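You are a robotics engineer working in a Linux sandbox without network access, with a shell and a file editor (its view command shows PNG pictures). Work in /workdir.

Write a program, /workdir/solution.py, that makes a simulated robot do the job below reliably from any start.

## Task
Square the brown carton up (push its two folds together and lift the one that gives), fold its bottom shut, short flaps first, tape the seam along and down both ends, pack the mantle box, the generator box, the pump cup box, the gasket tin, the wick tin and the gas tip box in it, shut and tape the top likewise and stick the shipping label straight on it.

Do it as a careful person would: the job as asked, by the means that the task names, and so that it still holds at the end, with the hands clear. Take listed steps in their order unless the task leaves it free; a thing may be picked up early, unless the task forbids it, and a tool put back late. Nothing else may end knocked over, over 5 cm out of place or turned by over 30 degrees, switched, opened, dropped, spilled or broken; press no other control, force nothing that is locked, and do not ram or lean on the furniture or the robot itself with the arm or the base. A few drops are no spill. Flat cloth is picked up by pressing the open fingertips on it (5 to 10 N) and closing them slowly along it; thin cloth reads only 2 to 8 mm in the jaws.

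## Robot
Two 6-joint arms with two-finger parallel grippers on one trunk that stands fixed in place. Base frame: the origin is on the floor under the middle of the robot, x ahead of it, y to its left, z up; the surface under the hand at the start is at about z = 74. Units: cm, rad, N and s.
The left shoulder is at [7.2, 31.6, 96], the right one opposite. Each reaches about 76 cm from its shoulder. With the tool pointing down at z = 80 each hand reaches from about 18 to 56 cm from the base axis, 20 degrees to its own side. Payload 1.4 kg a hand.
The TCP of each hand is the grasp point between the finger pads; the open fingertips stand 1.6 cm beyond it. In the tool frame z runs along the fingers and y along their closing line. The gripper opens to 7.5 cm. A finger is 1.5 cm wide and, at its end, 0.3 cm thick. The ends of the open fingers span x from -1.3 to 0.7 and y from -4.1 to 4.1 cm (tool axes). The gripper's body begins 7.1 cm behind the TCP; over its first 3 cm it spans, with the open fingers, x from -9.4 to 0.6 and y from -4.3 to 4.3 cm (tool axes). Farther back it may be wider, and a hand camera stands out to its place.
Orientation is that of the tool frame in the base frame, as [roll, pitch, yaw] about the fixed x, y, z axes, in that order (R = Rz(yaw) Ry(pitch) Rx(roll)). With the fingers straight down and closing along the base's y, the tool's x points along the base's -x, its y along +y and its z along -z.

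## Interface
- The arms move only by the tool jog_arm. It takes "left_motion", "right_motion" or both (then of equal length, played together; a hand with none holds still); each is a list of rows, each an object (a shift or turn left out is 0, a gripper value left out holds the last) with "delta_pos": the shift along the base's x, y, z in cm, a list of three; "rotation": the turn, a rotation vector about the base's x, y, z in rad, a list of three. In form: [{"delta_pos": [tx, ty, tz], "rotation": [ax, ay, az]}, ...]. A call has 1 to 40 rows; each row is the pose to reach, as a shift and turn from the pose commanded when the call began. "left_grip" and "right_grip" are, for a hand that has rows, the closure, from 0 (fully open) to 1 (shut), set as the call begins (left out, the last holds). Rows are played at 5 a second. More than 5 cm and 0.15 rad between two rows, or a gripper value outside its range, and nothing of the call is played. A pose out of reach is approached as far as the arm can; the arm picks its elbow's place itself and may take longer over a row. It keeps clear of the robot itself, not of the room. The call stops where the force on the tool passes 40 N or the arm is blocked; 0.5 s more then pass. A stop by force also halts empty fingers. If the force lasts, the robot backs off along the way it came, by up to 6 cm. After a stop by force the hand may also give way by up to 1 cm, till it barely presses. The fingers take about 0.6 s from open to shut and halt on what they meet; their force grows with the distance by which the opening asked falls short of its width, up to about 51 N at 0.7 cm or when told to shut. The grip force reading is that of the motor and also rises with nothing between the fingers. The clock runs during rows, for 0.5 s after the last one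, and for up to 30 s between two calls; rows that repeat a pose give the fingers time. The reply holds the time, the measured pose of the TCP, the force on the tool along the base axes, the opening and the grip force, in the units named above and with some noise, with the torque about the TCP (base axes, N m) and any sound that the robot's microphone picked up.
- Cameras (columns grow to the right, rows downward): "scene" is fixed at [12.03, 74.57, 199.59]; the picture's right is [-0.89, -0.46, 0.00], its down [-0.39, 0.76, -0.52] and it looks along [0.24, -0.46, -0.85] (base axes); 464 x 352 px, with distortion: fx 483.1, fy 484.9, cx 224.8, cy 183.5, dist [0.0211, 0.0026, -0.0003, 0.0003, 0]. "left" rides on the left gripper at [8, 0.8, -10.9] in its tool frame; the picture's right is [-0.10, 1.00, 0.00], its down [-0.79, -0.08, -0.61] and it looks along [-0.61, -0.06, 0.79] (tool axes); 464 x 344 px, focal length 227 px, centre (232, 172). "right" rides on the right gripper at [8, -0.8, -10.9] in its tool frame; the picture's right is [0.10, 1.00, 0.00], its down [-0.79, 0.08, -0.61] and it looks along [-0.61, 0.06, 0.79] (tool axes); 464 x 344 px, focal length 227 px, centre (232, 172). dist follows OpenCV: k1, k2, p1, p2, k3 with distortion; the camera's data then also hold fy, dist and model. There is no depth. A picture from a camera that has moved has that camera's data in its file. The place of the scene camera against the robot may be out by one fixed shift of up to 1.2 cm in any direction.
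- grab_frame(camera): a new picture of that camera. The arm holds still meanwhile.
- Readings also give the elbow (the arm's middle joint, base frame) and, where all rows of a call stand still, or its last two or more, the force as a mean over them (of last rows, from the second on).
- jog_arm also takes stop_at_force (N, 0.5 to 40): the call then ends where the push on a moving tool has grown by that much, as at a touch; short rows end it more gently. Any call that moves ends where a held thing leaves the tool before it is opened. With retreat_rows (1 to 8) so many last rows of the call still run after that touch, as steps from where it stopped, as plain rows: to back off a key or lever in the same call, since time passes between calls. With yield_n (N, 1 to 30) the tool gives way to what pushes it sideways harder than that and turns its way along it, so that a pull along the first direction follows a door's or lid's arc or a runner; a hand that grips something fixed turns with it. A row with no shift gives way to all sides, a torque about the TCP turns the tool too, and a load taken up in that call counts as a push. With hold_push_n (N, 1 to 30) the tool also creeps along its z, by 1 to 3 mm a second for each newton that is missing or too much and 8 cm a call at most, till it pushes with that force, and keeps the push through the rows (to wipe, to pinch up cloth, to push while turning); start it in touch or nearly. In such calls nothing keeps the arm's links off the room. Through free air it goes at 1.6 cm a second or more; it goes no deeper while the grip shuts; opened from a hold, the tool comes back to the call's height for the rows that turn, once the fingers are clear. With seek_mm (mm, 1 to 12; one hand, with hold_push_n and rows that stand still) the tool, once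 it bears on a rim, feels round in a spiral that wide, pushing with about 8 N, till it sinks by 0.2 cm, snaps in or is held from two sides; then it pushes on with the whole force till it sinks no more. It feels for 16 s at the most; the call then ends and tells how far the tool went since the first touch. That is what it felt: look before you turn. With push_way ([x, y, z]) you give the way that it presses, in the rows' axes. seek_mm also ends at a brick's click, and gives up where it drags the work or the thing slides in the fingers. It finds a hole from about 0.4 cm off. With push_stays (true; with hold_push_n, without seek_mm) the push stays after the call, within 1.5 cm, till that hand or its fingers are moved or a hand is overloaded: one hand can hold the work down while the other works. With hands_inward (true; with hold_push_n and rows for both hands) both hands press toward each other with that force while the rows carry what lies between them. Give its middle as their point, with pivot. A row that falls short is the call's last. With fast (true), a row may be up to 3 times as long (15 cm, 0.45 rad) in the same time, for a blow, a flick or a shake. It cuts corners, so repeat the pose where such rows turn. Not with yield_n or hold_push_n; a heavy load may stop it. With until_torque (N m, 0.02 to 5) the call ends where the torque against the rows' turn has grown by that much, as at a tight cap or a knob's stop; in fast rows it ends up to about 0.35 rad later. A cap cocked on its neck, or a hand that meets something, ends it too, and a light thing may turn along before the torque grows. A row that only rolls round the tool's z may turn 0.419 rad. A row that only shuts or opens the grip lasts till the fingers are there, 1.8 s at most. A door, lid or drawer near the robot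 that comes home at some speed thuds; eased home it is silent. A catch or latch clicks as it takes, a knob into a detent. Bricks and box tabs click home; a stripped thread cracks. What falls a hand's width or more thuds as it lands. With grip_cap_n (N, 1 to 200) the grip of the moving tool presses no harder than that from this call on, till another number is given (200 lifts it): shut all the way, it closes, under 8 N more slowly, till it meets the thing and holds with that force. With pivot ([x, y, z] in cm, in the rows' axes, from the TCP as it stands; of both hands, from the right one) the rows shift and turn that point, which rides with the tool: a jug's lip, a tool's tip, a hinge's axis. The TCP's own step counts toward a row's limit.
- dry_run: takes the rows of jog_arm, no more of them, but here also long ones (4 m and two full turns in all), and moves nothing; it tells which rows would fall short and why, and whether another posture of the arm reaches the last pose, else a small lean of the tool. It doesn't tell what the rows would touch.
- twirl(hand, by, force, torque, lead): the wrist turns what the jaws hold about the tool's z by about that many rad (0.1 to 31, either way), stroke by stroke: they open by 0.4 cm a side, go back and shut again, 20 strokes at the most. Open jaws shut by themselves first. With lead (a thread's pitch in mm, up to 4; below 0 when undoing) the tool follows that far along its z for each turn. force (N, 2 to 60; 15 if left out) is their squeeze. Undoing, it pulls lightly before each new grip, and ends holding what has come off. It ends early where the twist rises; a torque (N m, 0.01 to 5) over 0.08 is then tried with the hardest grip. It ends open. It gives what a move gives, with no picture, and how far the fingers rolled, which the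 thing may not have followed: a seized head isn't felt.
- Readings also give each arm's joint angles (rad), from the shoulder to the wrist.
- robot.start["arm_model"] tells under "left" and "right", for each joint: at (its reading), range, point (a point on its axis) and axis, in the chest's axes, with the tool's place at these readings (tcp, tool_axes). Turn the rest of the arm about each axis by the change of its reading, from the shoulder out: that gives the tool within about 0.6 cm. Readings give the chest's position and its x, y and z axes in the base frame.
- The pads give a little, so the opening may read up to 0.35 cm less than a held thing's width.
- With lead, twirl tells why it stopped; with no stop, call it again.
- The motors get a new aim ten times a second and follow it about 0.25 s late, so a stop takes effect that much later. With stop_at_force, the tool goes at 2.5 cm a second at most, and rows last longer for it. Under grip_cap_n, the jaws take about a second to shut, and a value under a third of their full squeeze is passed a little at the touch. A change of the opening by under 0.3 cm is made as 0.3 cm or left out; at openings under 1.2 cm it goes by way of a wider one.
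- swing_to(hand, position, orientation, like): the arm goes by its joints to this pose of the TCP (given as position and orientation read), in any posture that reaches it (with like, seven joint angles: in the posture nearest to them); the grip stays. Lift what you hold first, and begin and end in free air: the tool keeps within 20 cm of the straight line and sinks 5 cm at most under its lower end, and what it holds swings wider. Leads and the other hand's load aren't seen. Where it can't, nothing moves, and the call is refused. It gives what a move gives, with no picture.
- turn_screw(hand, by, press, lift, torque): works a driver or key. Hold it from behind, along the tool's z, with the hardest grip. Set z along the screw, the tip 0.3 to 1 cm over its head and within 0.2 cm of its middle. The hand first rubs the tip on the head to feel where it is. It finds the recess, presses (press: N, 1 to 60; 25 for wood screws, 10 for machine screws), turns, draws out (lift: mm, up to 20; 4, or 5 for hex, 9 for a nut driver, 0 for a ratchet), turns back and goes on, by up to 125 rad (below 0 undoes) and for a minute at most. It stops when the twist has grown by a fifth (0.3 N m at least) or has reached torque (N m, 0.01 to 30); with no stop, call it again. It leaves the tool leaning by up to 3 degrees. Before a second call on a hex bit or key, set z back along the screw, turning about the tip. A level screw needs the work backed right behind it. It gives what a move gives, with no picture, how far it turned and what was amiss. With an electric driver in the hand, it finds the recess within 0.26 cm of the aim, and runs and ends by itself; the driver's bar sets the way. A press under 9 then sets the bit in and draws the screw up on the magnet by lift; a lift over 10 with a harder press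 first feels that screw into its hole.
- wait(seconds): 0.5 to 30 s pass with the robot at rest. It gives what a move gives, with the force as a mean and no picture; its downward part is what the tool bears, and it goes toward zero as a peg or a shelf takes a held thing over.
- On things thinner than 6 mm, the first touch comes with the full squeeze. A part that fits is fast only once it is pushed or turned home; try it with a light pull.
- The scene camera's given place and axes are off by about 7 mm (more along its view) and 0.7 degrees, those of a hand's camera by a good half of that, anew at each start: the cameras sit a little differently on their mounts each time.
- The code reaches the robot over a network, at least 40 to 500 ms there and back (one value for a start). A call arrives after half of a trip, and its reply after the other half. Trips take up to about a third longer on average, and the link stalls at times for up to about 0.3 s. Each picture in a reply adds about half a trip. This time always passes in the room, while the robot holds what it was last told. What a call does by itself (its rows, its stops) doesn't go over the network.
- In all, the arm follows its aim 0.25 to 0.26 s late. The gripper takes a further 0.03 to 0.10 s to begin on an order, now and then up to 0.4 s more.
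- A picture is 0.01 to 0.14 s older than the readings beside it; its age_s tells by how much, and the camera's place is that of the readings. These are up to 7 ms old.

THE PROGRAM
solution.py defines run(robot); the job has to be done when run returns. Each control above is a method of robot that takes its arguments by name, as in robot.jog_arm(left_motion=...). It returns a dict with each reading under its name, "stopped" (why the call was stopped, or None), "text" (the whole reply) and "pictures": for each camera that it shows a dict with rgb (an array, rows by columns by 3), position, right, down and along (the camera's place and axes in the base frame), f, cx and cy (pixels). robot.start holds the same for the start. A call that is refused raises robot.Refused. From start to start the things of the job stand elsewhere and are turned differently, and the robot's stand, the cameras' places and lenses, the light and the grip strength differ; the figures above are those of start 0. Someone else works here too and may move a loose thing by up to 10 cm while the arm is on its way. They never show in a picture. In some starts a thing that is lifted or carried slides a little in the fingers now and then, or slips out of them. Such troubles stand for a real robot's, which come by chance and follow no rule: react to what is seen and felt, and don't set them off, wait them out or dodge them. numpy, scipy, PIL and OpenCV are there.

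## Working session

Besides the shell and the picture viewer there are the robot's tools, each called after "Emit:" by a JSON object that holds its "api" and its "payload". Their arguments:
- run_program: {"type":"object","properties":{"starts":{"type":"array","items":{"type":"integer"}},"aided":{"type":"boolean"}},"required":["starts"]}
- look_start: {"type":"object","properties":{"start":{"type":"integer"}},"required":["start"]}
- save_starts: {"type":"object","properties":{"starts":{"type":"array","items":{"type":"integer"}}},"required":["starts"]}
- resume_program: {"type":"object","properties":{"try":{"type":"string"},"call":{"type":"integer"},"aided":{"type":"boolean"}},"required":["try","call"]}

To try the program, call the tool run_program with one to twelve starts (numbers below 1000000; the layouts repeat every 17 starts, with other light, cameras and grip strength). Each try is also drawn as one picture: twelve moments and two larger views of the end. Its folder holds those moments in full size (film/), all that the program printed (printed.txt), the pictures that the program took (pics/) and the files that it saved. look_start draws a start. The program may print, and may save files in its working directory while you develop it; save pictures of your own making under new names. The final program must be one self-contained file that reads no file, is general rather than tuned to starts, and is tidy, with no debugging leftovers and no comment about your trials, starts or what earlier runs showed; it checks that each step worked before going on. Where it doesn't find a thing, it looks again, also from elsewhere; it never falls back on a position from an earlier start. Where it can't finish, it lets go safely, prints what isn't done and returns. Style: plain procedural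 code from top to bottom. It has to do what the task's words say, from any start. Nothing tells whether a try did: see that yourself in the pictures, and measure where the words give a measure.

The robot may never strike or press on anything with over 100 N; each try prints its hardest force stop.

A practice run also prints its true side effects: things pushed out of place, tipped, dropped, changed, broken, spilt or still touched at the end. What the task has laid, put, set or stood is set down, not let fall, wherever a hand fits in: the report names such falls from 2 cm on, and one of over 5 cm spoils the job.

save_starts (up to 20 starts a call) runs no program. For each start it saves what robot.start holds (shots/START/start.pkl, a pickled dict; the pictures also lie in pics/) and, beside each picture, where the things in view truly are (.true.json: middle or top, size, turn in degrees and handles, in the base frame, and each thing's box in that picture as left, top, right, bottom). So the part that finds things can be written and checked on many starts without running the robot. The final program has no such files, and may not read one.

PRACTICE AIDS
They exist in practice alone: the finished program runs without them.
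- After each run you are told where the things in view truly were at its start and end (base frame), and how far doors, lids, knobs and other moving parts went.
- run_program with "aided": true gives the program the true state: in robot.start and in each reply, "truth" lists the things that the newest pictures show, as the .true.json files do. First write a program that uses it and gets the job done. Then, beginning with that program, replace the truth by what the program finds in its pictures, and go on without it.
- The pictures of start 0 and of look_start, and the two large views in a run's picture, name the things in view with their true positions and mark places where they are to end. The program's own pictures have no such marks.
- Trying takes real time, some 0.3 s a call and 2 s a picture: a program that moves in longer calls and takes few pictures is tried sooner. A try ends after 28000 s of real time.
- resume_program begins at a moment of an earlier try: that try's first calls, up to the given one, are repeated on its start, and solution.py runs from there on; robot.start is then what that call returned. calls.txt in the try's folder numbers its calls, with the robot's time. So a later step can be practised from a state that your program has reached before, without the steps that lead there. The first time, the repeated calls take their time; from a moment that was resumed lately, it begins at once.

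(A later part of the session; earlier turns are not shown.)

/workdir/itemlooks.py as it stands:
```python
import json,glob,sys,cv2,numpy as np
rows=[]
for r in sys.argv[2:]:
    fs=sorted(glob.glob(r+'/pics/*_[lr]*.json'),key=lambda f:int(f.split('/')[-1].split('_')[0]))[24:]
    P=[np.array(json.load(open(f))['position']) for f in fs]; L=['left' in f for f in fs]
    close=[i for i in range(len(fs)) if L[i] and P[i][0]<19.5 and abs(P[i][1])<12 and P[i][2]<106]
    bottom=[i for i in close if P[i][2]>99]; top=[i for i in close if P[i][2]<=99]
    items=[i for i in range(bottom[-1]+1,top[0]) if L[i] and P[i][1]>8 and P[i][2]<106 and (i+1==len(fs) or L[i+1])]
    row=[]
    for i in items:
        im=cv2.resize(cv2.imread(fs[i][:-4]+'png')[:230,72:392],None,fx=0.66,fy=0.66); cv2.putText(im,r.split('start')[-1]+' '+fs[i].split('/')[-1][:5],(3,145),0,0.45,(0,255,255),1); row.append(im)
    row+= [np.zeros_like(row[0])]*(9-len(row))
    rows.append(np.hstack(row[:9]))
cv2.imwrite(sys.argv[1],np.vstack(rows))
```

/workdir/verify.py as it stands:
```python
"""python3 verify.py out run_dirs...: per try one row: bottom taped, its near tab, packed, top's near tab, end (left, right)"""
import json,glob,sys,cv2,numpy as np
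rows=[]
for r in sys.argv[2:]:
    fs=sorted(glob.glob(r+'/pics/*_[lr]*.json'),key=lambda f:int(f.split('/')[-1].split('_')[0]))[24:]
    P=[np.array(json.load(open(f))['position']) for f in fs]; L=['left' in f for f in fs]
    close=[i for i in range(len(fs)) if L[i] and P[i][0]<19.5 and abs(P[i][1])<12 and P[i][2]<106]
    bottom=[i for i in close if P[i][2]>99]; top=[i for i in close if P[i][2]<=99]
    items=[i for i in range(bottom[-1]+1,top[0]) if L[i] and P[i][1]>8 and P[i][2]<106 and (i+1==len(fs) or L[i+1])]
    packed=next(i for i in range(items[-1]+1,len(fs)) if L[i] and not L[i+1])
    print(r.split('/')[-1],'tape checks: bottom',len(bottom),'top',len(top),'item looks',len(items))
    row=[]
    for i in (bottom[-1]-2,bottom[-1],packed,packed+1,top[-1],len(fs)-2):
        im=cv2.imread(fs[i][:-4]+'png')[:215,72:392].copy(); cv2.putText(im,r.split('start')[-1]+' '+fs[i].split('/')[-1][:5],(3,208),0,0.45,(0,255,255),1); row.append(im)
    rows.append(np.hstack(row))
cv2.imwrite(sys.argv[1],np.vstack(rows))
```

Emit:
{"api": "run_program", "payload": {"starts": [312,313,314,315,316], "aided": false}}

```text
start 312: the program ran to its end; ended at 1243 s after 445 calls; force stops 0; side effects: none; picture: runs/172_start312/film.png
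truly, at the start (base frame, cm): mantle box middle [57.3, 40.2, 76.7], turned -99.0 degrees; brown carton inside top [39.3, 7.7, 81.8], turned -93.0 degrees; generator box middle [35.9, 42.5, 76.4], turned -99.0 degrees; pump cup box middle [55.9, 29.8, 76.6], turned -95.0 degrees; gasket tin middle [46.9, 42.1, 76.4], turned -100.0 degrees; wick tin middle [45.5, 31.1, 76.8], turned -95.0 degrees; gas tip box middle [34.5, 31.6, 76.5], turned -95.0 degrees; shipping label middle [44.4, -46.3, 82.7], turned -88.0 degrees; brown carton back bottom flap middle [34.2, -7.1, 75.1], turned to 0.0 degrees (shut 90.0, open 0.0); brown carton front bottom flap middle [34.9, 7.9, 74.2], turned to 0.0 degrees (shut 90.0, open 0.0); brown carton left bottom flap middle [35.4, 11.4, 74.8], turned to 0.0 degrees (shut 90.0, open 0.0); order board middle [45.7, 36.7, 74.6], turned -97.0 degrees; brown carton back wall middle [43.0, -7.5, 75.1], turned to 178.0 degrees (shut 90.0, open 0.0); brown carton left wall middle [43.9, 11.0, 74.8], turned to 2.0 degrees (shut 90.0, open 0.0); brown carton back top flap middle [51.9, -7.9, 75.1], turned to 0.0 degrees (shut 90.0, open 0.0); brown carton front top flap middle [52.6, 7.1, 74.2], turned to 0.0 degrees (shut 90.0, open 0.0)
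truly, at the end (base frame, cm): brown carton middle [41.6, 2.4, 79.2], turned 12.0 degrees; shipping label middle [42.8, -1.7, 84.5], turned -78.0 degrees; red tape gun middle [43.7, -30.9, 78.1], turned 1.0 degrees; brown carton left top flap middle [36.0, -6.5, 83.9], turned to 90.0 degrees (shut 90.0, open 0.0); brown carton back top flap middle [44.1, -8.8, 84.3], turned to 90.0 degrees (shut 90.0, open 0.0); brown carton back wall middle [44.9, -12.6, 79.2], turned to 90.6 degrees (shut 90.0, open 0.0); brown carton left wall middle [32.3, -7.4, 79.2], turned to 89.4 degrees (shut 90.0, open 0.0); packing tool board middle [44.6, -37.8, 74.6], turned -88.0 degrees; order board middle [45.7, 36.7, 74.6], turned -97.0 degrees; label feeder middle [47.0, -46.2, 78.9], turned -88.0 degrees; brown carton front top flap middle [42.4, -1.3, 84.3], turned to 90.3 degrees (shut 90.0, open 0.0); brown carton right top flap middle [50.5, -3.6, 83.9], turned to 90.0 degrees (shut 90.0, open 0.0)
truly, parts that move: brown carton back bottom flap turns from 90 (shut) to 0 (open) degrees: 0 at the start, -11.4 to 90.3 on the way, 90 at the end; brown carton front bottom flap turns from 90 (shut) to 0 (open) degrees: 0 at the start, -0.6 to 90.3 on the way, 90 at the end; brown carton left bottom flap turns from 90 (shut) to 0 (open) degrees: 0 at the start, 0 to 169.2 on the way, 89.7 at the end; brown carton back wall turns from 90 (shut) to 0 (open) degrees: 178 at the start, 45 to 178 on the way, 90.6 at the end; brown carton left wall turns from 90 (shut) to 0 (open) degrees: 2 at the start, 2 to 135 on the way, 89.4 at the end; brown carton back top flap turns from 90 (shut) to 0 (open) degrees: 0 at the start, -1.3 to 90.3 on the way, 90 at the end; brown carton front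 top flap turns from 90 (shut) to 0 (open) degrees: 0 at the start, -1.4 to 90.3 on the way, 90.3 at the end; brown carton left top flap turns from 90 (shut) to 0 (open) degrees: 0 at the start, -1.6 to 164.6 on the way, 90 at the end
The carton is packed, taped and labelled.

start 313: the program ran to its end; ended at 1246 s after 480 calls; force stops 0; side effects: none; picture: runs/172_start313/film.png
truly, at the start (base frame, cm): brown carton middle [40.4, -10.3, 74.2], turned 13.0 degrees; mantle box middle [56.5, 29.4, 76.7], turned -145.0 degrees; brown carton inside top [41.4, -14.6, 81.8], turned 13.0 degrees; generator box middle [43.2, 46.3, 76.4], turned -145.0 degrees; pump cup box middle [48.1, 23.1, 76.6], turned -141.0 degrees; gasket tin middle [50.6, 38.1, 76.4], turned -145.0 degrees; wick tin middle [41.8, 31.5, 76.8], turned -141.0 degrees; gas tip box middle [34.4, 39.7, 76.5], turned -141.0 degrees; shipping label middle [48.0, -50.4, 82.7], turned -88.0 degrees; brown carton left top flap middle [35.1, -2.8, 74.8], turned to 0.0 degrees (shut 90.0, open 0.0); brown carton left wall middle [37.0, -11.1, 74.8], turned to 2.0 degrees (shut 90.0, open 0.0); brown carton front top flap middle [38.4, -1.6, 74.2], turned to 0.0 degrees (shut 90.0, open 0.0); brown carton left bottom flap middle [38.9, -19.3, 74.8], turned to 0.0 degrees (shut 90.0, open 0.0); copper reserve cap middle [37.5, 61.2, 76.1], turned -90.0 degrees; brown carton front bottom flap middle [42.4, -18.9, 74.2], turned to 0.0 degrees (shut 90.0, open 0.0); winged air valve middle [37.5, 68.3, 76.2], turned -90.0 degrees
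truly, at the end (base frame, cm): brown carton middle [43.1, 2.1, 79.2], turned 11.0 degrees; shipping label middle [43.8, -1.8, 84.6], turned -78.0 degrees; brown carton left top flap middle [37.2, -6.9, 83.9], turned to 90.0 degrees (shut 90.0, open 0.0); brown carton back top flap middle [45.2, -9.3, 84.3], turned to 90.0 degrees (shut 90.0, open 0.0); brown carton left wall middle [33.5, -7.6, 79.2], turned to 90.1 degrees (shut 90.0, open 0.0); brown carton back wall middle [45.9, -13.0, 79.2], turned to 89.9 degrees (shut 90.0, open 0.0); red tape gun middle [47.4, -34.9, 78.1], turned 1.0 degrees; order board middle [46.1, 35.3, 74.6], turned -143.0 degrees; brown carton front top flap middle [43.8, -1.7, 84.3], turned to 90.3 degrees (shut 90.0, open 0.0); packing tool board middle [48.3, -41.9, 74.6], turned -88.0 degrees; brown carton right top flap middle [51.7, -4.1, 83.9], turned to 90.0 degrees (shut 90.0, open 0.0); label feeder middle [50.6, -50.3, 78.9], turned -88.0 degrees; copper reserve cap middle [37.5, 61.2, 76.1], turned -90.0 degrees; black outer flame cap middle [46.0, 61.2, 76.4], turned -90.0 degrees
truly, parts that move: brown carton left top flap turns from 90 (shut) to 0 (open) degrees: 0 at the start, -1.3 to 164.4 on the way, 90 at the end; brown carton left wall turns from 90 (shut) to 0 (open) degrees: 2 at the start, 2 to 135 on the way, 90.1 at the end; brown carton front top flap turns from 90 (shut) to 0 (open) degrees: 0 at the start, -1.6 to 90.3 on the way, 90.3 at the end; brown carton left bottom flap turns from 90 (shut) to 0 (open) degrees: 0 at the start, 0 to 166.2 on the way, 89.7 at the end; brown carton front bottom flap turns from 90 (shut) to 0 (open) degrees: 0 at the start, -0.6 to 90.3 on the way, 90 at the end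; brown carton back bottom flap turns from 90 (shut) to 0 (open) degrees: 0 at the start, -9.1 to 90.3 on the way, 90 at the end; brown carton back wall turns from 90 (shut) to 0 (open) degrees: 178 at the start, 45 to 178 on the way, 89.9 at the end; brown carton back top flap turns from 90 (shut) to 0 (open) degrees: 0 at the start, -1.5 to 90.3 on the way, 90 at the end
The carton is packed, taped and labelled.

start 314: the program ran to its end; ended at 1145 s after 444 calls; force stops 0; side effects: none; picture: runs/172_start314/film.png
truly, at the start (base frame, cm): brown carton middle [37.0, 4.8, 74.2], turned -90.0 degrees; mantle box middle [28.3, 40.0, 76.7], turned 69.0 degrees; brown carton inside top [32.5, 4.8, 81.8], turned -90.0 degrees; generator box middle [48.8, 33.7, 76.4], turned 70.0 degrees; pump cup box middle [31.6, 50.0, 76.6], turned 74.0 degrees; gasket tin middle [38.1, 36.2, 76.4], turned 69.0 degrees; wick tin middle [41.6, 46.7, 76.8], turned 74.0 degrees; gas tip box middle [52.3, 44.1, 76.5], turned 74.0 degrees; shipping label middle [41.0, -46.5, 82.7], turned -90.0 degrees; brown carton front bottom flap middle [28.1, 4.8, 74.2], turned to 0.0 degrees (shut 90.0, open 0.0); brown carton left bottom flap middle [28.5, 8.3, 74.8], turned to 0.0 degrees (shut 90.0, open 0.0); brown carton back bottom flap middle [28.1, -10.2, 75.1], turned to 0.0 degrees (shut 90.0, open 0.0); brown carton left wall middle [37.0, 8.3, 74.8], turned to 2.0 degrees (shut 90.0, open 0.0); brown carton back wall middle [37.0, -10.2, 75.1], turned to 178.0 degrees (shut 90.0, open 0.0); brown carton front top flap middle [45.9, 4.8, 74.2], turned to 0.0 degrees (shut 90.0, open 0.0); brown carton left top flap middle [45.5, 8.3, 74.8], turned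 to 0.0 degrees (shut 90.0, open 0.0)
truly, at the end (base frame, cm): brown carton middle [45.2, 0.7, 79.2], turned 11.0 degrees; shipping label middle [45.3, -3.4, 84.5], turned -78.0 degrees; red tape gun middle [41.2, -31.2, 78.1], turned -1.0 degrees; brown carton left top flap middle [39.3, -8.2, 83.9], turned to 90.0 degrees (shut 90.0, open 0.0); brown carton back top flap middle [47.3, -10.7, 84.3], turned to 90.0 degrees (shut 90.0, open 0.0); brown carton left wall middle [35.6, -8.9, 79.2], turned to 90.1 degrees (shut 90.0, open 0.0); packing tool board middle [41.5, -38.0, 74.6], turned -90.0 degrees; brown carton back wall middle [48.0, -14.4, 79.2], turned to 89.9 degrees (shut 90.0, open 0.0); order board middle [40.3, 41.3, 74.6], turned 72.0 degrees; label feeder middle [43.6, -46.5, 78.9], turned -90.0 degrees; brown carton front top flap middle [45.9, -3.1, 84.3], turned to 90.3 degrees (shut 90.0, open 0.0); brown carton right top flap middle [53.8, -5.5, 83.9], turned to 90.0 degrees (shut 90.0, open 0.0)
truly, parts that move: brown carton front bottom flap turns from 90 (shut) to 0 (open) degrees: 0 at the start, -0.6 to 90.3 on the way, 90 at the end; brown carton left bottom flap turns from 90 (shut) to 0 (open) degrees: 0 at the start, 0 to 164.6 on the way, 89.7 at the end; brown carton back bottom flap turns from 90 (shut) to 0 (open) degrees: 0 at the start, -12.7 to 90.3 on the way, 90 at the end; brown carton left wall turns from 90 (shut) to 0 (open) degrees: 2 at the start, 2 to 135 on the way, 90.1 at the end; brown carton back wall turns from 90 (shut) to 0 (open) degrees: 178 at the start, 45 to 178 on the way, 89.9 at the end; brown carton front top flap turns from 90 (shut) to 0 (open) degrees: 0 at the start, -0.8 to 90.3 on the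 way, 90.3 at the end; brown carton left top flap turns from 90 (shut) to 0 (open) degrees: 0 at the start, -1.7 to 161.3 on the way, 90 at the end; brown carton back top flap turns from 90 (shut) to 0 (open) degrees: 0 at the start, -1.5 to 90.3 on the way, 90 at the end
The carton is packed, taped and labelled.

start 315: the program ran to its end; ended at 1217 s after 440 calls; force stops 0; side effects: none; picture: runs/172_start315/film.png
truly, at the start (base frame, cm): brown carton middle [40.9, 0.1, 74.2], turned -94.0 degrees; mantle box middle [55.2, 25.6, 76.7], turned -152.0 degrees; brown carton inside top [36.4, 0.4, 81.8], turned -94.0 degrees; generator box middle [44.0, 43.9, 76.4], turned -152.0 degrees; pump cup box middle [46.2, 20.3, 76.6], turned -148.0 degrees; gasket tin middle [50.4, 34.9, 76.4], turned -152.0 degrees; wick tin middle [40.9, 29.4, 76.8], turned -148.0 degrees; gas tip box middle [34.5, 38.4, 76.5], turned -147.0 degrees; shipping label middle [47.5, -49.8, 82.7], turned -90.0 degrees; brown carton back bottom flap middle [31.1, -14.3, 75.1], turned to 0.0 degrees (shut 90.0, open 0.0); brown carton front bottom flap middle [32.0, 0.7, 74.2], turned to 0.0 degrees (shut 90.0, open 0.0); brown carton left bottom flap middle [32.6, 4.2, 74.8], turned to 0.0 degrees (shut 90.0, open 0.0); brown carton back wall middle [39.9, -14.8, 75.1], turned to 178.0 degrees (shut 90.0, open 0.0); brown carton left wall middle [41.1, 3.6, 74.8], turned to 2.0 degrees (shut 90.0, open 0.0); brown carton back top flap middle [48.8, -15.4, 75.1], turned to 0.0 degrees (shut 90.0, open 0.0); brown carton front top flap middle [49.7, -0.4, 74.2], turned to 0.0 degrees (shut 90.0, open 0.0)
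truly, at the end (base frame, cm): brown carton middle [44.1, 3.0, 79.2], turned 10.0 degrees; shipping label middle [45.0, -1.2, 84.5], turned -81.0 degrees; brown carton left top flap middle [38.2, -5.8, 83.9], turned to 90.0 degrees (shut 90.0, open 0.0); brown carton back top flap middle [46.1, -8.3, 84.3], turned to 90.1 degrees (shut 90.0, open 0.0); red tape gun middle [47.7, -34.5, 78.1], turned -1.0 degrees; order board middle [45.4, 32.6, 74.6], turned -150.0 degrees; brown carton left wall middle [34.4, -6.4, 79.2], turned to 90.0 degrees (shut 90.0, open 0.0); brown carton back wall middle [46.7, -12.1, 79.2], turned to 90.0 degrees (shut 90.0, open 0.0); packing tool board middle [48.0, -41.3, 74.6], turned -90.0 degrees; brown carton front top flap middle [44.8, -0.7, 84.3], turned to 90.3 degrees (shut 90.0, open 0.0); label feeder middle [50.1, -49.8, 78.9], turned -90.0 degrees; brown carton right top flap middle [52.7, -3.3, 83.7], turned to 92.6 degrees (shut 90.0, open 0.0)
truly, parts that move: brown carton back bottom flap turns from 90 (shut) to 0 (open) degrees: 0 at the start, -7.3 to 90.3 on the way, 90 at the end; brown carton front bottom flap turns from 90 (shut) to 0 (open) degrees: 0 at the start, -1.2 to 90.3 on the way, 90 at the end; brown carton left bottom flap turns from 90 (shut) to 0 (open) degrees: 0 at the start, 0 to 163.9 on the way, 89.7 at the end; brown carton back wall turns from 90 (shut) to 0 (open) degrees: 178 at the start, 45 to 178 on the way, 90 at the end; brown carton left wall turns from 90 (shut) to 0 (open) degrees: 2 at the start, 2 to 135 on the way, 90 at the end; brown carton back top flap turns from 90 (shut) to 0 (open) degrees: 0 at the start, -1 to 90.4 on the way, 90.1 at the end; brown carton front top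 flap turns from 90 (shut) to 0 (open) degrees: 0 at the start, -1.6 to 90.3 on the way, 90.3 at the end; brown carton left top flap turns from 90 (shut) to 0 (open) degrees: 0 at the start, -1.4 to 163.1 on the way, 90 at the end
The carton is packed, taped and labelled.

start 316: the program ran to its end; ended at 1494 s after 531 calls; force stops 0; side effects: none; picture: runs/172_start316/film.png
truly, at the start (base frame, cm): brown carton middle [45.4, -5.9, 74.2], turned -86.0 degrees; mantle box middle [56.6, 14.4, 76.7], turned -172.0 degrees; brown carton inside top [40.9, -6.2, 81.8], turned -86.0 degrees; generator box middle [52.3, 35.4, 76.4], turned -172.0 degrees; pump cup box middle [46.3, 12.5, 76.6], turned -168.0 degrees; gasket tin middle [55.2, 24.8, 76.4], turned -172.0 degrees; wick tin middle [44.4, 22.8, 76.8], turned -168.0 degrees; gas tip box middle [41.4, 33.5, 76.5], turned -167.0 degrees; shipping label middle [52.6, -56.0, 82.7], turned -89.0 degrees; brown carton left bottom flap middle [36.7, -3.0, 74.8], turned to 0.0 degrees (shut 90.0, open 0.0); brown carton front bottom flap middle [36.5, -6.5, 74.2], turned to 0.0 degrees (shut 90.0, open 0.0); order board middle [49.7, 24.3, 74.6], turned -170.0 degrees; brown carton back bottom flap middle [37.5, -21.5, 75.1], turned to 0.0 degrees (shut 90.0, open 0.0); brown carton left wall middle [45.2, -2.4, 74.8], turned to 2.0 degrees (shut 90.0, open 0.0); brown carton back wall middle [46.4, -20.9, 75.1], turned to 178.0 degrees (shut 90.0, open 0.0); brown carton left top flap middle [53.6, -1.9, 74.8], turned to 0.0 degrees (shut 90.0, open 0.0)
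truly, at the end (base frame, cm): brown carton middle [41.3, 2.0, 79.2], turned 13.0 degrees; shipping label middle [42.1, -1.9, 84.5], turned -76.0 degrees; brown carton left top flap middle [35.8, -7.1, 83.9], turned to 90.6 degrees (shut 90.0, open 0.0); brown carton back top flap middle [43.9, -9.2, 84.3], turned to 90.1 degrees (shut 90.0, open 0.0); brown carton back wall middle [44.7, -12.9, 79.2], turned to 90.2 degrees (shut 90.0, open 0.0); brown carton left wall middle [32.1, -7.9, 79.2], turned to 89.8 degrees (shut 90.0, open 0.0); order board middle [49.7, 24.3, 74.6], turned -170.0 degrees; brown carton front top flap middle [42.2, -1.7, 84.3], turned to 90.4 degrees (shut 90.0, open 0.0); brown carton right top flap middle [50.2, -3.8, 83.8], turned to 91.6 degrees (shut 90.0, open 0.0); red tape gun middle [52.1, -40.7, 78.1], turned 0.0 degrees; copper reserve cap middle [42.5, 56.2, 76.1], turned -90.0 degrees; packing tool board middle [53.0, -47.5, 74.6], turned -89.0 degrees; black outer flame cap middle [51.0, 56.2, 76.4], turned -90.0 degrees; label feeder middle [55.2, -56.0, 78.9], turned -89.0 degrees
truly, parts that move: brown carton left bottom flap turns from 90 (shut) to 0 (open) degrees: 0 at the start, -1.5 to 172 on the way, 89.7 at the end; brown carton front bottom flap turns from 90 (shut) to 0 (open) degrees: 0 at the start, -1.6 to 90.4 on the way, 90 at the end; brown carton back bottom flap turns from 90 (shut) to 0 (open) degrees: 0 at the start, -11.4 to 90.4 on the way, 90 at the end; brown carton left wall turns from 90 (shut) to 0 (open) degrees: 2 at the start, 2 to 135 on the way, 89.8 at the end; brown carton back wall turns from 90 (shut) to 0 (open) degrees: 178 at the start, 45 to 178 on the way, 90.2 at the end; brown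 carton left top flap turns from 90 (shut) to 0 (open) degrees: 0 at the start, -1.5 to 164.8 on the way, 90.6 at the end; brown carton back top flap turns from 90 (shut) to 0 (open) degrees: 0 at the start, -1.4 to 90.4 on the way, 90.1 at the end; brown carton front top flap turns from 90 (shut) to 0 (open) degrees: 0 at the start, -1.1 to 90.4 on the way, 90.4 at the end
The carton is packed, taped and labelled.
```

```bash
cd /workdir && python3 verify.py /tmp/v172.png runs/172_start*
```

```text
172_start312 tape checks: bottom 1 top 1 item looks 6
172_start313 tape checks: bottom 1 top 1 item looks 9
172_start314 tape checks: bottom 1 top 1 item looks 6
172_start315 tape checks: bottom 1 top 1 item looks 6
172_start316 tape checks: bottom 1 top 1 item looks 6
```

View /tmp/v172.png

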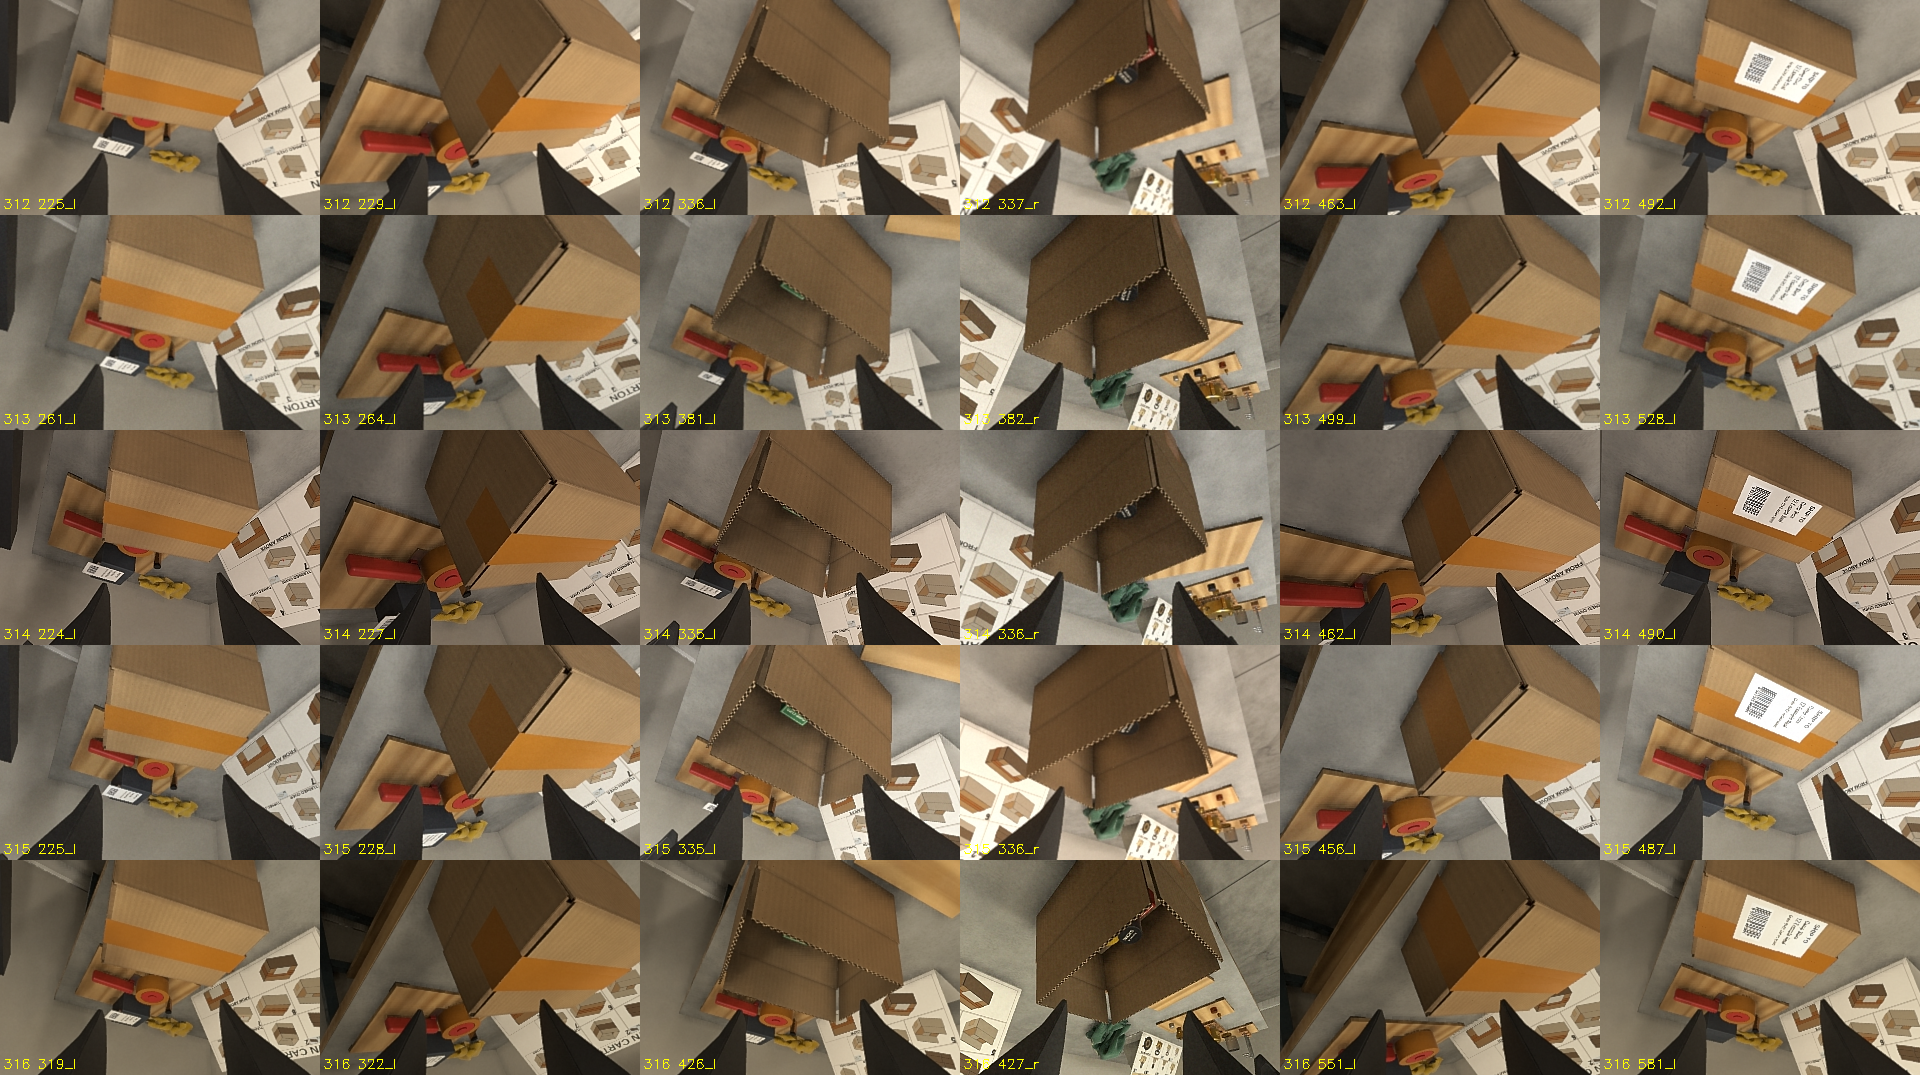

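```bash
cd /workdir && cat > seq.py <<'EOF'
import glob,sys,cv2,numpy as np
out,r,a,b,side=sys.argv[1],sys.argv[2],int(sys.argv[3]),int(sys.argv[4]),sys.argv[5]
fs=[f for f in sorted(glob.glob(r+'/pics/*.png'),key=lambda f:int(f.split('/')[-1].split('_')[0])) if a<=int(f.split('/')[-1].split('_')[0])<=b and f.split('_')[-1][0] in side]
ims=[]
for f in fs:
    im=cv2.resize(cv2.imread(f)[:240,52:412],None,fx=0.65,fy=0.65); cv2.putText(im,f.split('/')[-1][:5],(3,150),0,0.45,(0,255,255),1); ims.append(im)
while len(ims)%8: ims.append(np.zeros_like(ims[0]))
cv2.imwrite(out,np.vstack([np.hstack(ims[i:i+8]) for i in range(0,len(ims),8)])); print(len(fs))
EOF
python3 seq.py /tmp/s316.png runs/172_start316 36 322 lr; python3 seq.py /tmp/s304.png runs/164_start304 36 275 lr
```

```text
59
43
```

View /tmp/s316.png

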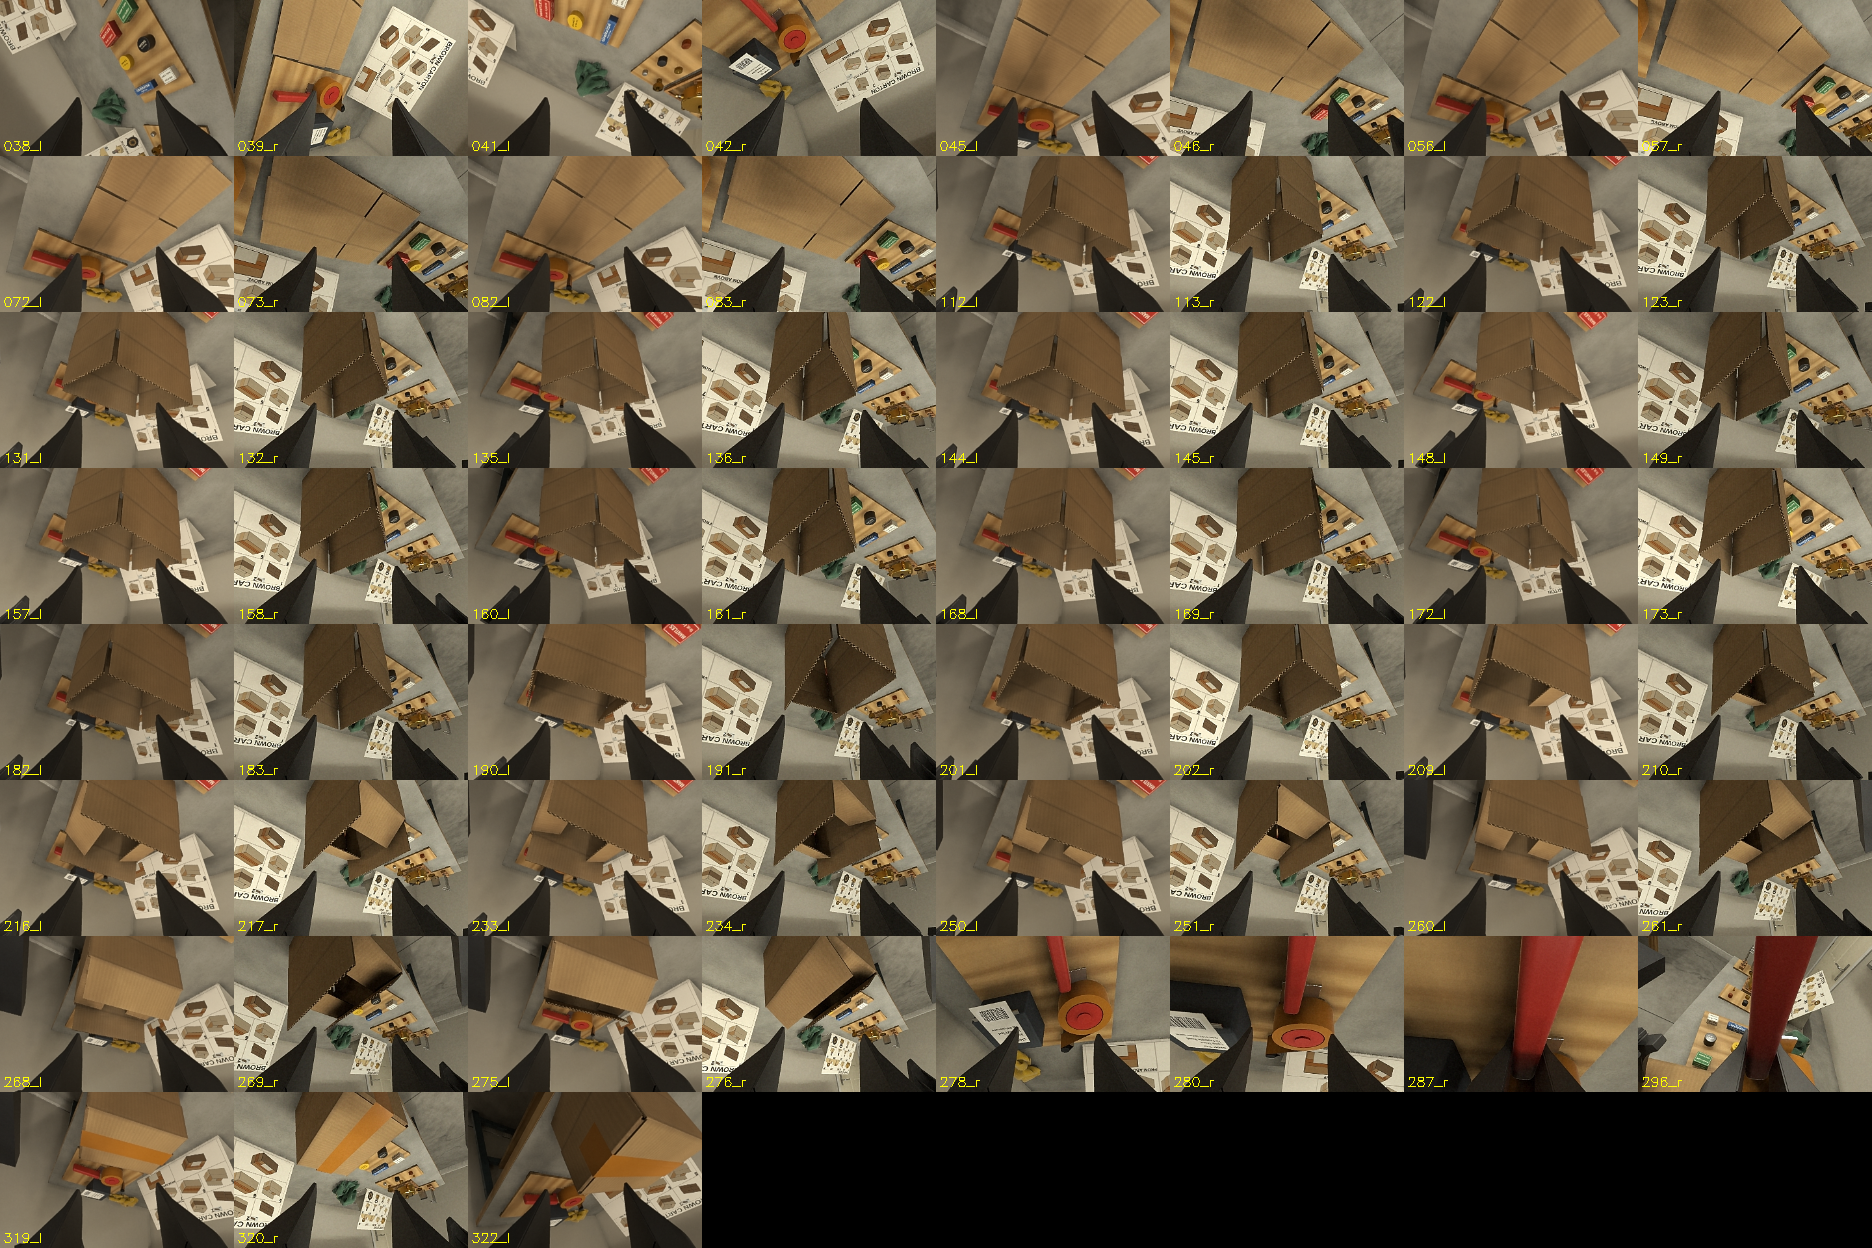

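View /tmp/s304.png

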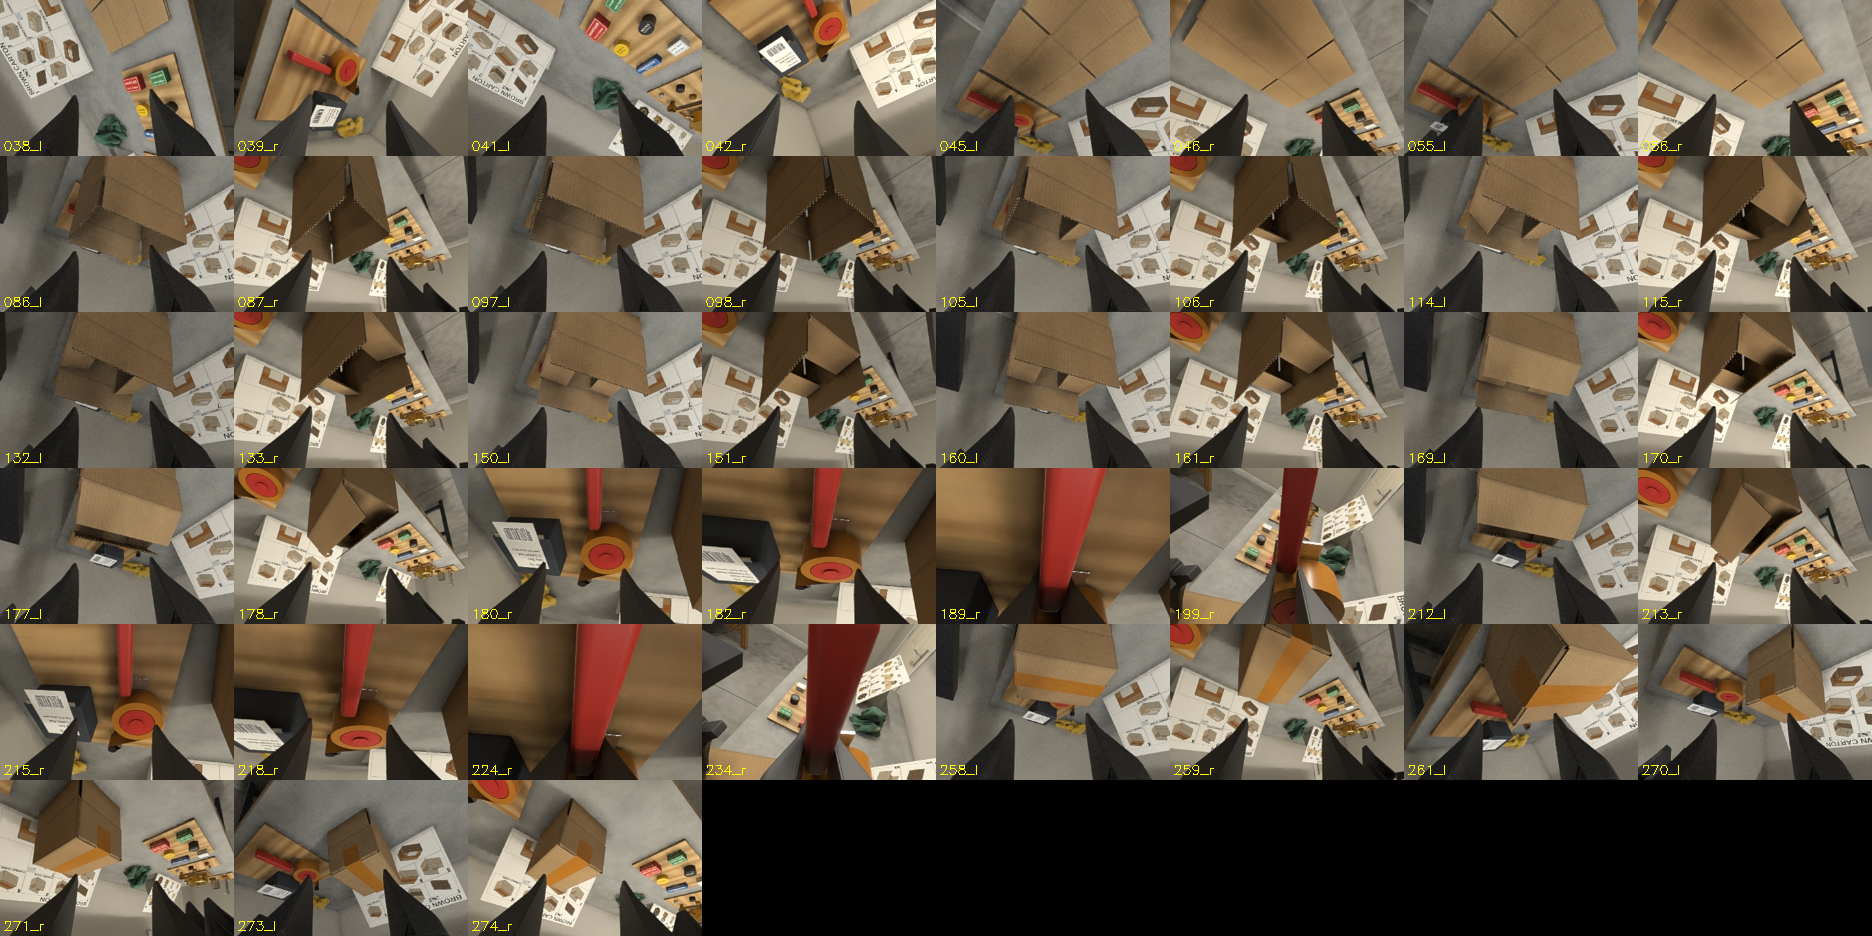

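```bash
cd /workdir && sed -n '/^def true_up/,$p' p/p6_job.py; sed -n 1,125p p/p7_fold.py; python3 seq.py /tmp/s301.png runs/164_start301 430 560 lr; python3 itemlooks.py /tmp/il.png runs/172_start313; python3 - <<'EOF'
import cv2,numpy as np
a=cv2.imread('/tmp/s301.png'); b=cv2.imread('/tmp/il.png'); b=cv2.resize(b,(a.shape[1],b.shape[0])); cv2.imwrite('/tmp/s301.png',np.vstack([a,b]))
EOF
```

```text
# ---------------------------------------------------------------- folding the flaps

FAR, NEAR, LEFT, RIGHT = range(4)
BOTTOM_UP, UPRIGHT = 91.65, 84.3          # height of the upper creases


def see_carton(spread=(1.5, 1.5, 5, 1.5, 3, 3, 3, 3), hands=SIDE):
    """Look where the standing carton is and how its flaps stand."""
    model, views = open_carton(known['rim'], min(known['carton'][4 + LEFT:]) > 80), []
    for offset in (vec(-15, 24, 26), vec(-22, 20, 32), vec(-6, 27, 28)):
        views += watch(frame(known['carton'], known['rim'])[0], hands, offset)
        place, score = fit(model, known['carton'], spread, views, 'tan', 24)
        if score < 0.2:
            starts = [known['carton'] + np.r_[x, y, np.zeros(6)] for x in (-7, 0, 7) for y in (-7, 0, 7)]
            rough = best_fit(model, starts, np.maximum(spread, (3, 3, 10, 0, 0, 0, 0, 0)), views, 'tan', 20)[0]
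            place, score = best_fit(model, [place, rough], spread, views, 'tan', 24)
        if score > 0.165 - 0.02 * (len(views) / len(hands) - 1):
            known['carton'] = place
            return views
    raise Trouble('the carton is not to be seen')


def see_flap(side, expected):
    """Look how far a flap that was just worked on stands folded."""
    def evidence(angle):
        corners, faces = open_carton(known['rim'])(np.where(np.arange(8) == 4 + side, angle, known['carton']))
        face = faces[4 + side]
        spots = spots_along(corners, list(zip(face[1:], face[2:] + face[:1])), 48)
        return support(corners[None], faces, spots, views, 'tan', 2)[0] + 0.06 * (angle > expected - 12)

    before, known['carton'][4 + side] = known['carton'][4 + side], expected
    views = see_carton()
    known['carton'][4 + side] = max(np.arange(before, min(expected + 32, 96), 3), key=evidence)


def folding_place():
    """Near where the carton will be taped, with its near wall on the table."""
    ahead = max(0, known['table edge'] - 30)
    return free_place(rectangle(25, 17), vec(41.5 + ahead, -6 + ahead, 6), 1)


def off_place(place, tolerance):
    """Whether the carton stands too far from a place."""
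    return (np.abs(known['carton'][:3] - place) > tolerance).any()


def hinge(side, place=None):
    """The middle of a flap's crease, and the outward normal of the wall under it."""
    place = known['carton'] if place is None else place
    middle, ahead, left = frame(place, known['rim'])
    across, sign = direction(place[2] + 90 + place[3]), 1 if side in (FAR, LEFT) else -1
    if side in (FAR, NEAR):
        return middle + sign * (HALF_LENGTH + CARD / 2) * ahead - CARD * Z, sign * cross(across, Z)
    return middle + sign * (HALF_WIDTH + CARD / 2) * across, sign * left


def on_arc(side, angle, radius, off=0):
    """A point on a flap that is folded by the angle, or so far off its outer face."""
    crease, out = hinge(side)
    return crease + radius * (Z * cos(angle) - out * sin(angle)) + off * (out * cos(angle) + Z * sin(angle))


def lead(sides, places):
    """Take the carton by upright flaps, one for each hand, and lead it through the places."""
    def edge(hand, place, up=0):
        crease, out = hinge(sides[hand], place)
        along = cross(out, Z) * (1 if sides[hand] == LEFT else -1)
        back = 3 if sides[hand] == NEAR else 0
        p = crease + (6.4 + up) * Z - (back + 0.5 * up) * along
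        options = [(p, tool(tilted(along, pitch), -along)) for pitch in range(20 + 3 * back, 56, 3)]
        return max(options, key=lambda option: min(margin(hand, *option), 0.08))

    start = known['carton']
    swing({hand: [edge(hand, start, 6) if hand in sides else parked(hand)] for hand in SIDE}, jaws=dict.fromkeys(sides, 5))
    move({hand: [edge(hand, start)] for hand in sides}, step=0.8)
    move({hand: [edge(hand, start)] for hand in sides}, jaws=dict.fromkeys(sides, 0), hold=4, grip_cap_n=200)
    if all(grips(hand) for hand in sides):
        move({hand: [edge(hand, place, 0.3) for place in places] for hand in sides}, step=0.7, angle=0.04, hold=2)
        way = np.linspace(places[-1], start[:4], 21)
        reached = min(way, key=lambda place: sum(np.linalg.norm(edge(hand, place, 0.3)[0] - aim[hand][0]) for hand in sides))
        known['carton'] = np.r_[reached, start[4:]]
    move({hand: [edge(hand, known['carton'])] for hand in sides}, jaws=dict.fromkeys(sides, 3), hold=3)
    move({hand: [edge(hand, known['carton'], 6)] for hand in sides})
    see_carton((1.2, 1.2, 4, 2 * len(sides) - 1, 4, 4, 5, 5))


def carry_to(place):
    _, y, angle, shear = known['carton'][:4]
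    lead({'right': LEFT} if angle > 50 else {'left': LEFT} if y + place[1] > -4 else {'right': RIGHT}, [np.r_[place, shear]])


def true_up():
    """Work the walls to and fro till they stay square."""
    for _ in range(4):
        if off_place(folding_place(), (6, 6, 18)):
            carry_to(folding_place())
        if abs(known['carton'][3]) < 4:
            return
        past = -13 * np.sign(known['carton'][3])
        lead({'left': NEAR, 'right': RIGHT}, [np.r_[folding_place(), shear] for shear in (past, 0)])
    raise Trouble('the carton does not stay square')


def brace(hand, side, gap=0, up=0, force=0, place=None):
    """Fingertips against a wall, just under its crease."""
    crease, out = hinge(side, place)
    own = direction(heading(out) + 90) * np.sign(direction(heading(out) + 90)[1]) * SIDE[hand]
    if side == FAR:
        R, normal = tool(out - 0.28 * own - Z, -out), unit(out + Z)
        return leaning(hand, crease - 1.5 * own + 2.1 * R[:, 2] + (0.8 + gap) * normal + up * Z, R, -0.8 * force * normal)
    if side == NEAR:
        R, p = tool(-1.1 * out - 0.2 * own - Z, own), crease + (0.4 + gap) * out + (up - 1) * Z
    else:
        R, p = tool(-(1.5 if known['rim'] == BOTTOM_UP else 1.2) * out + 0.05 * up * X - Z, -Z), crease + (0.4 + gap) * out + (up - 1.8) * Z
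    return leaning(hand, p + 0.4 * up * SIDE[hand] * Y, R, -force * out)


def slide_to(place):
    """Clamp the long walls and slide the carton."""
    def clamp(where, gap=0, up=0, force=0):
        return lambda hand: brace(hand, LEFT if hand == 'left' else RIGHT, gap, up, force, where)

    start, goal = known['carton'], np.r_[place, known['carton'][3:]]
23
```

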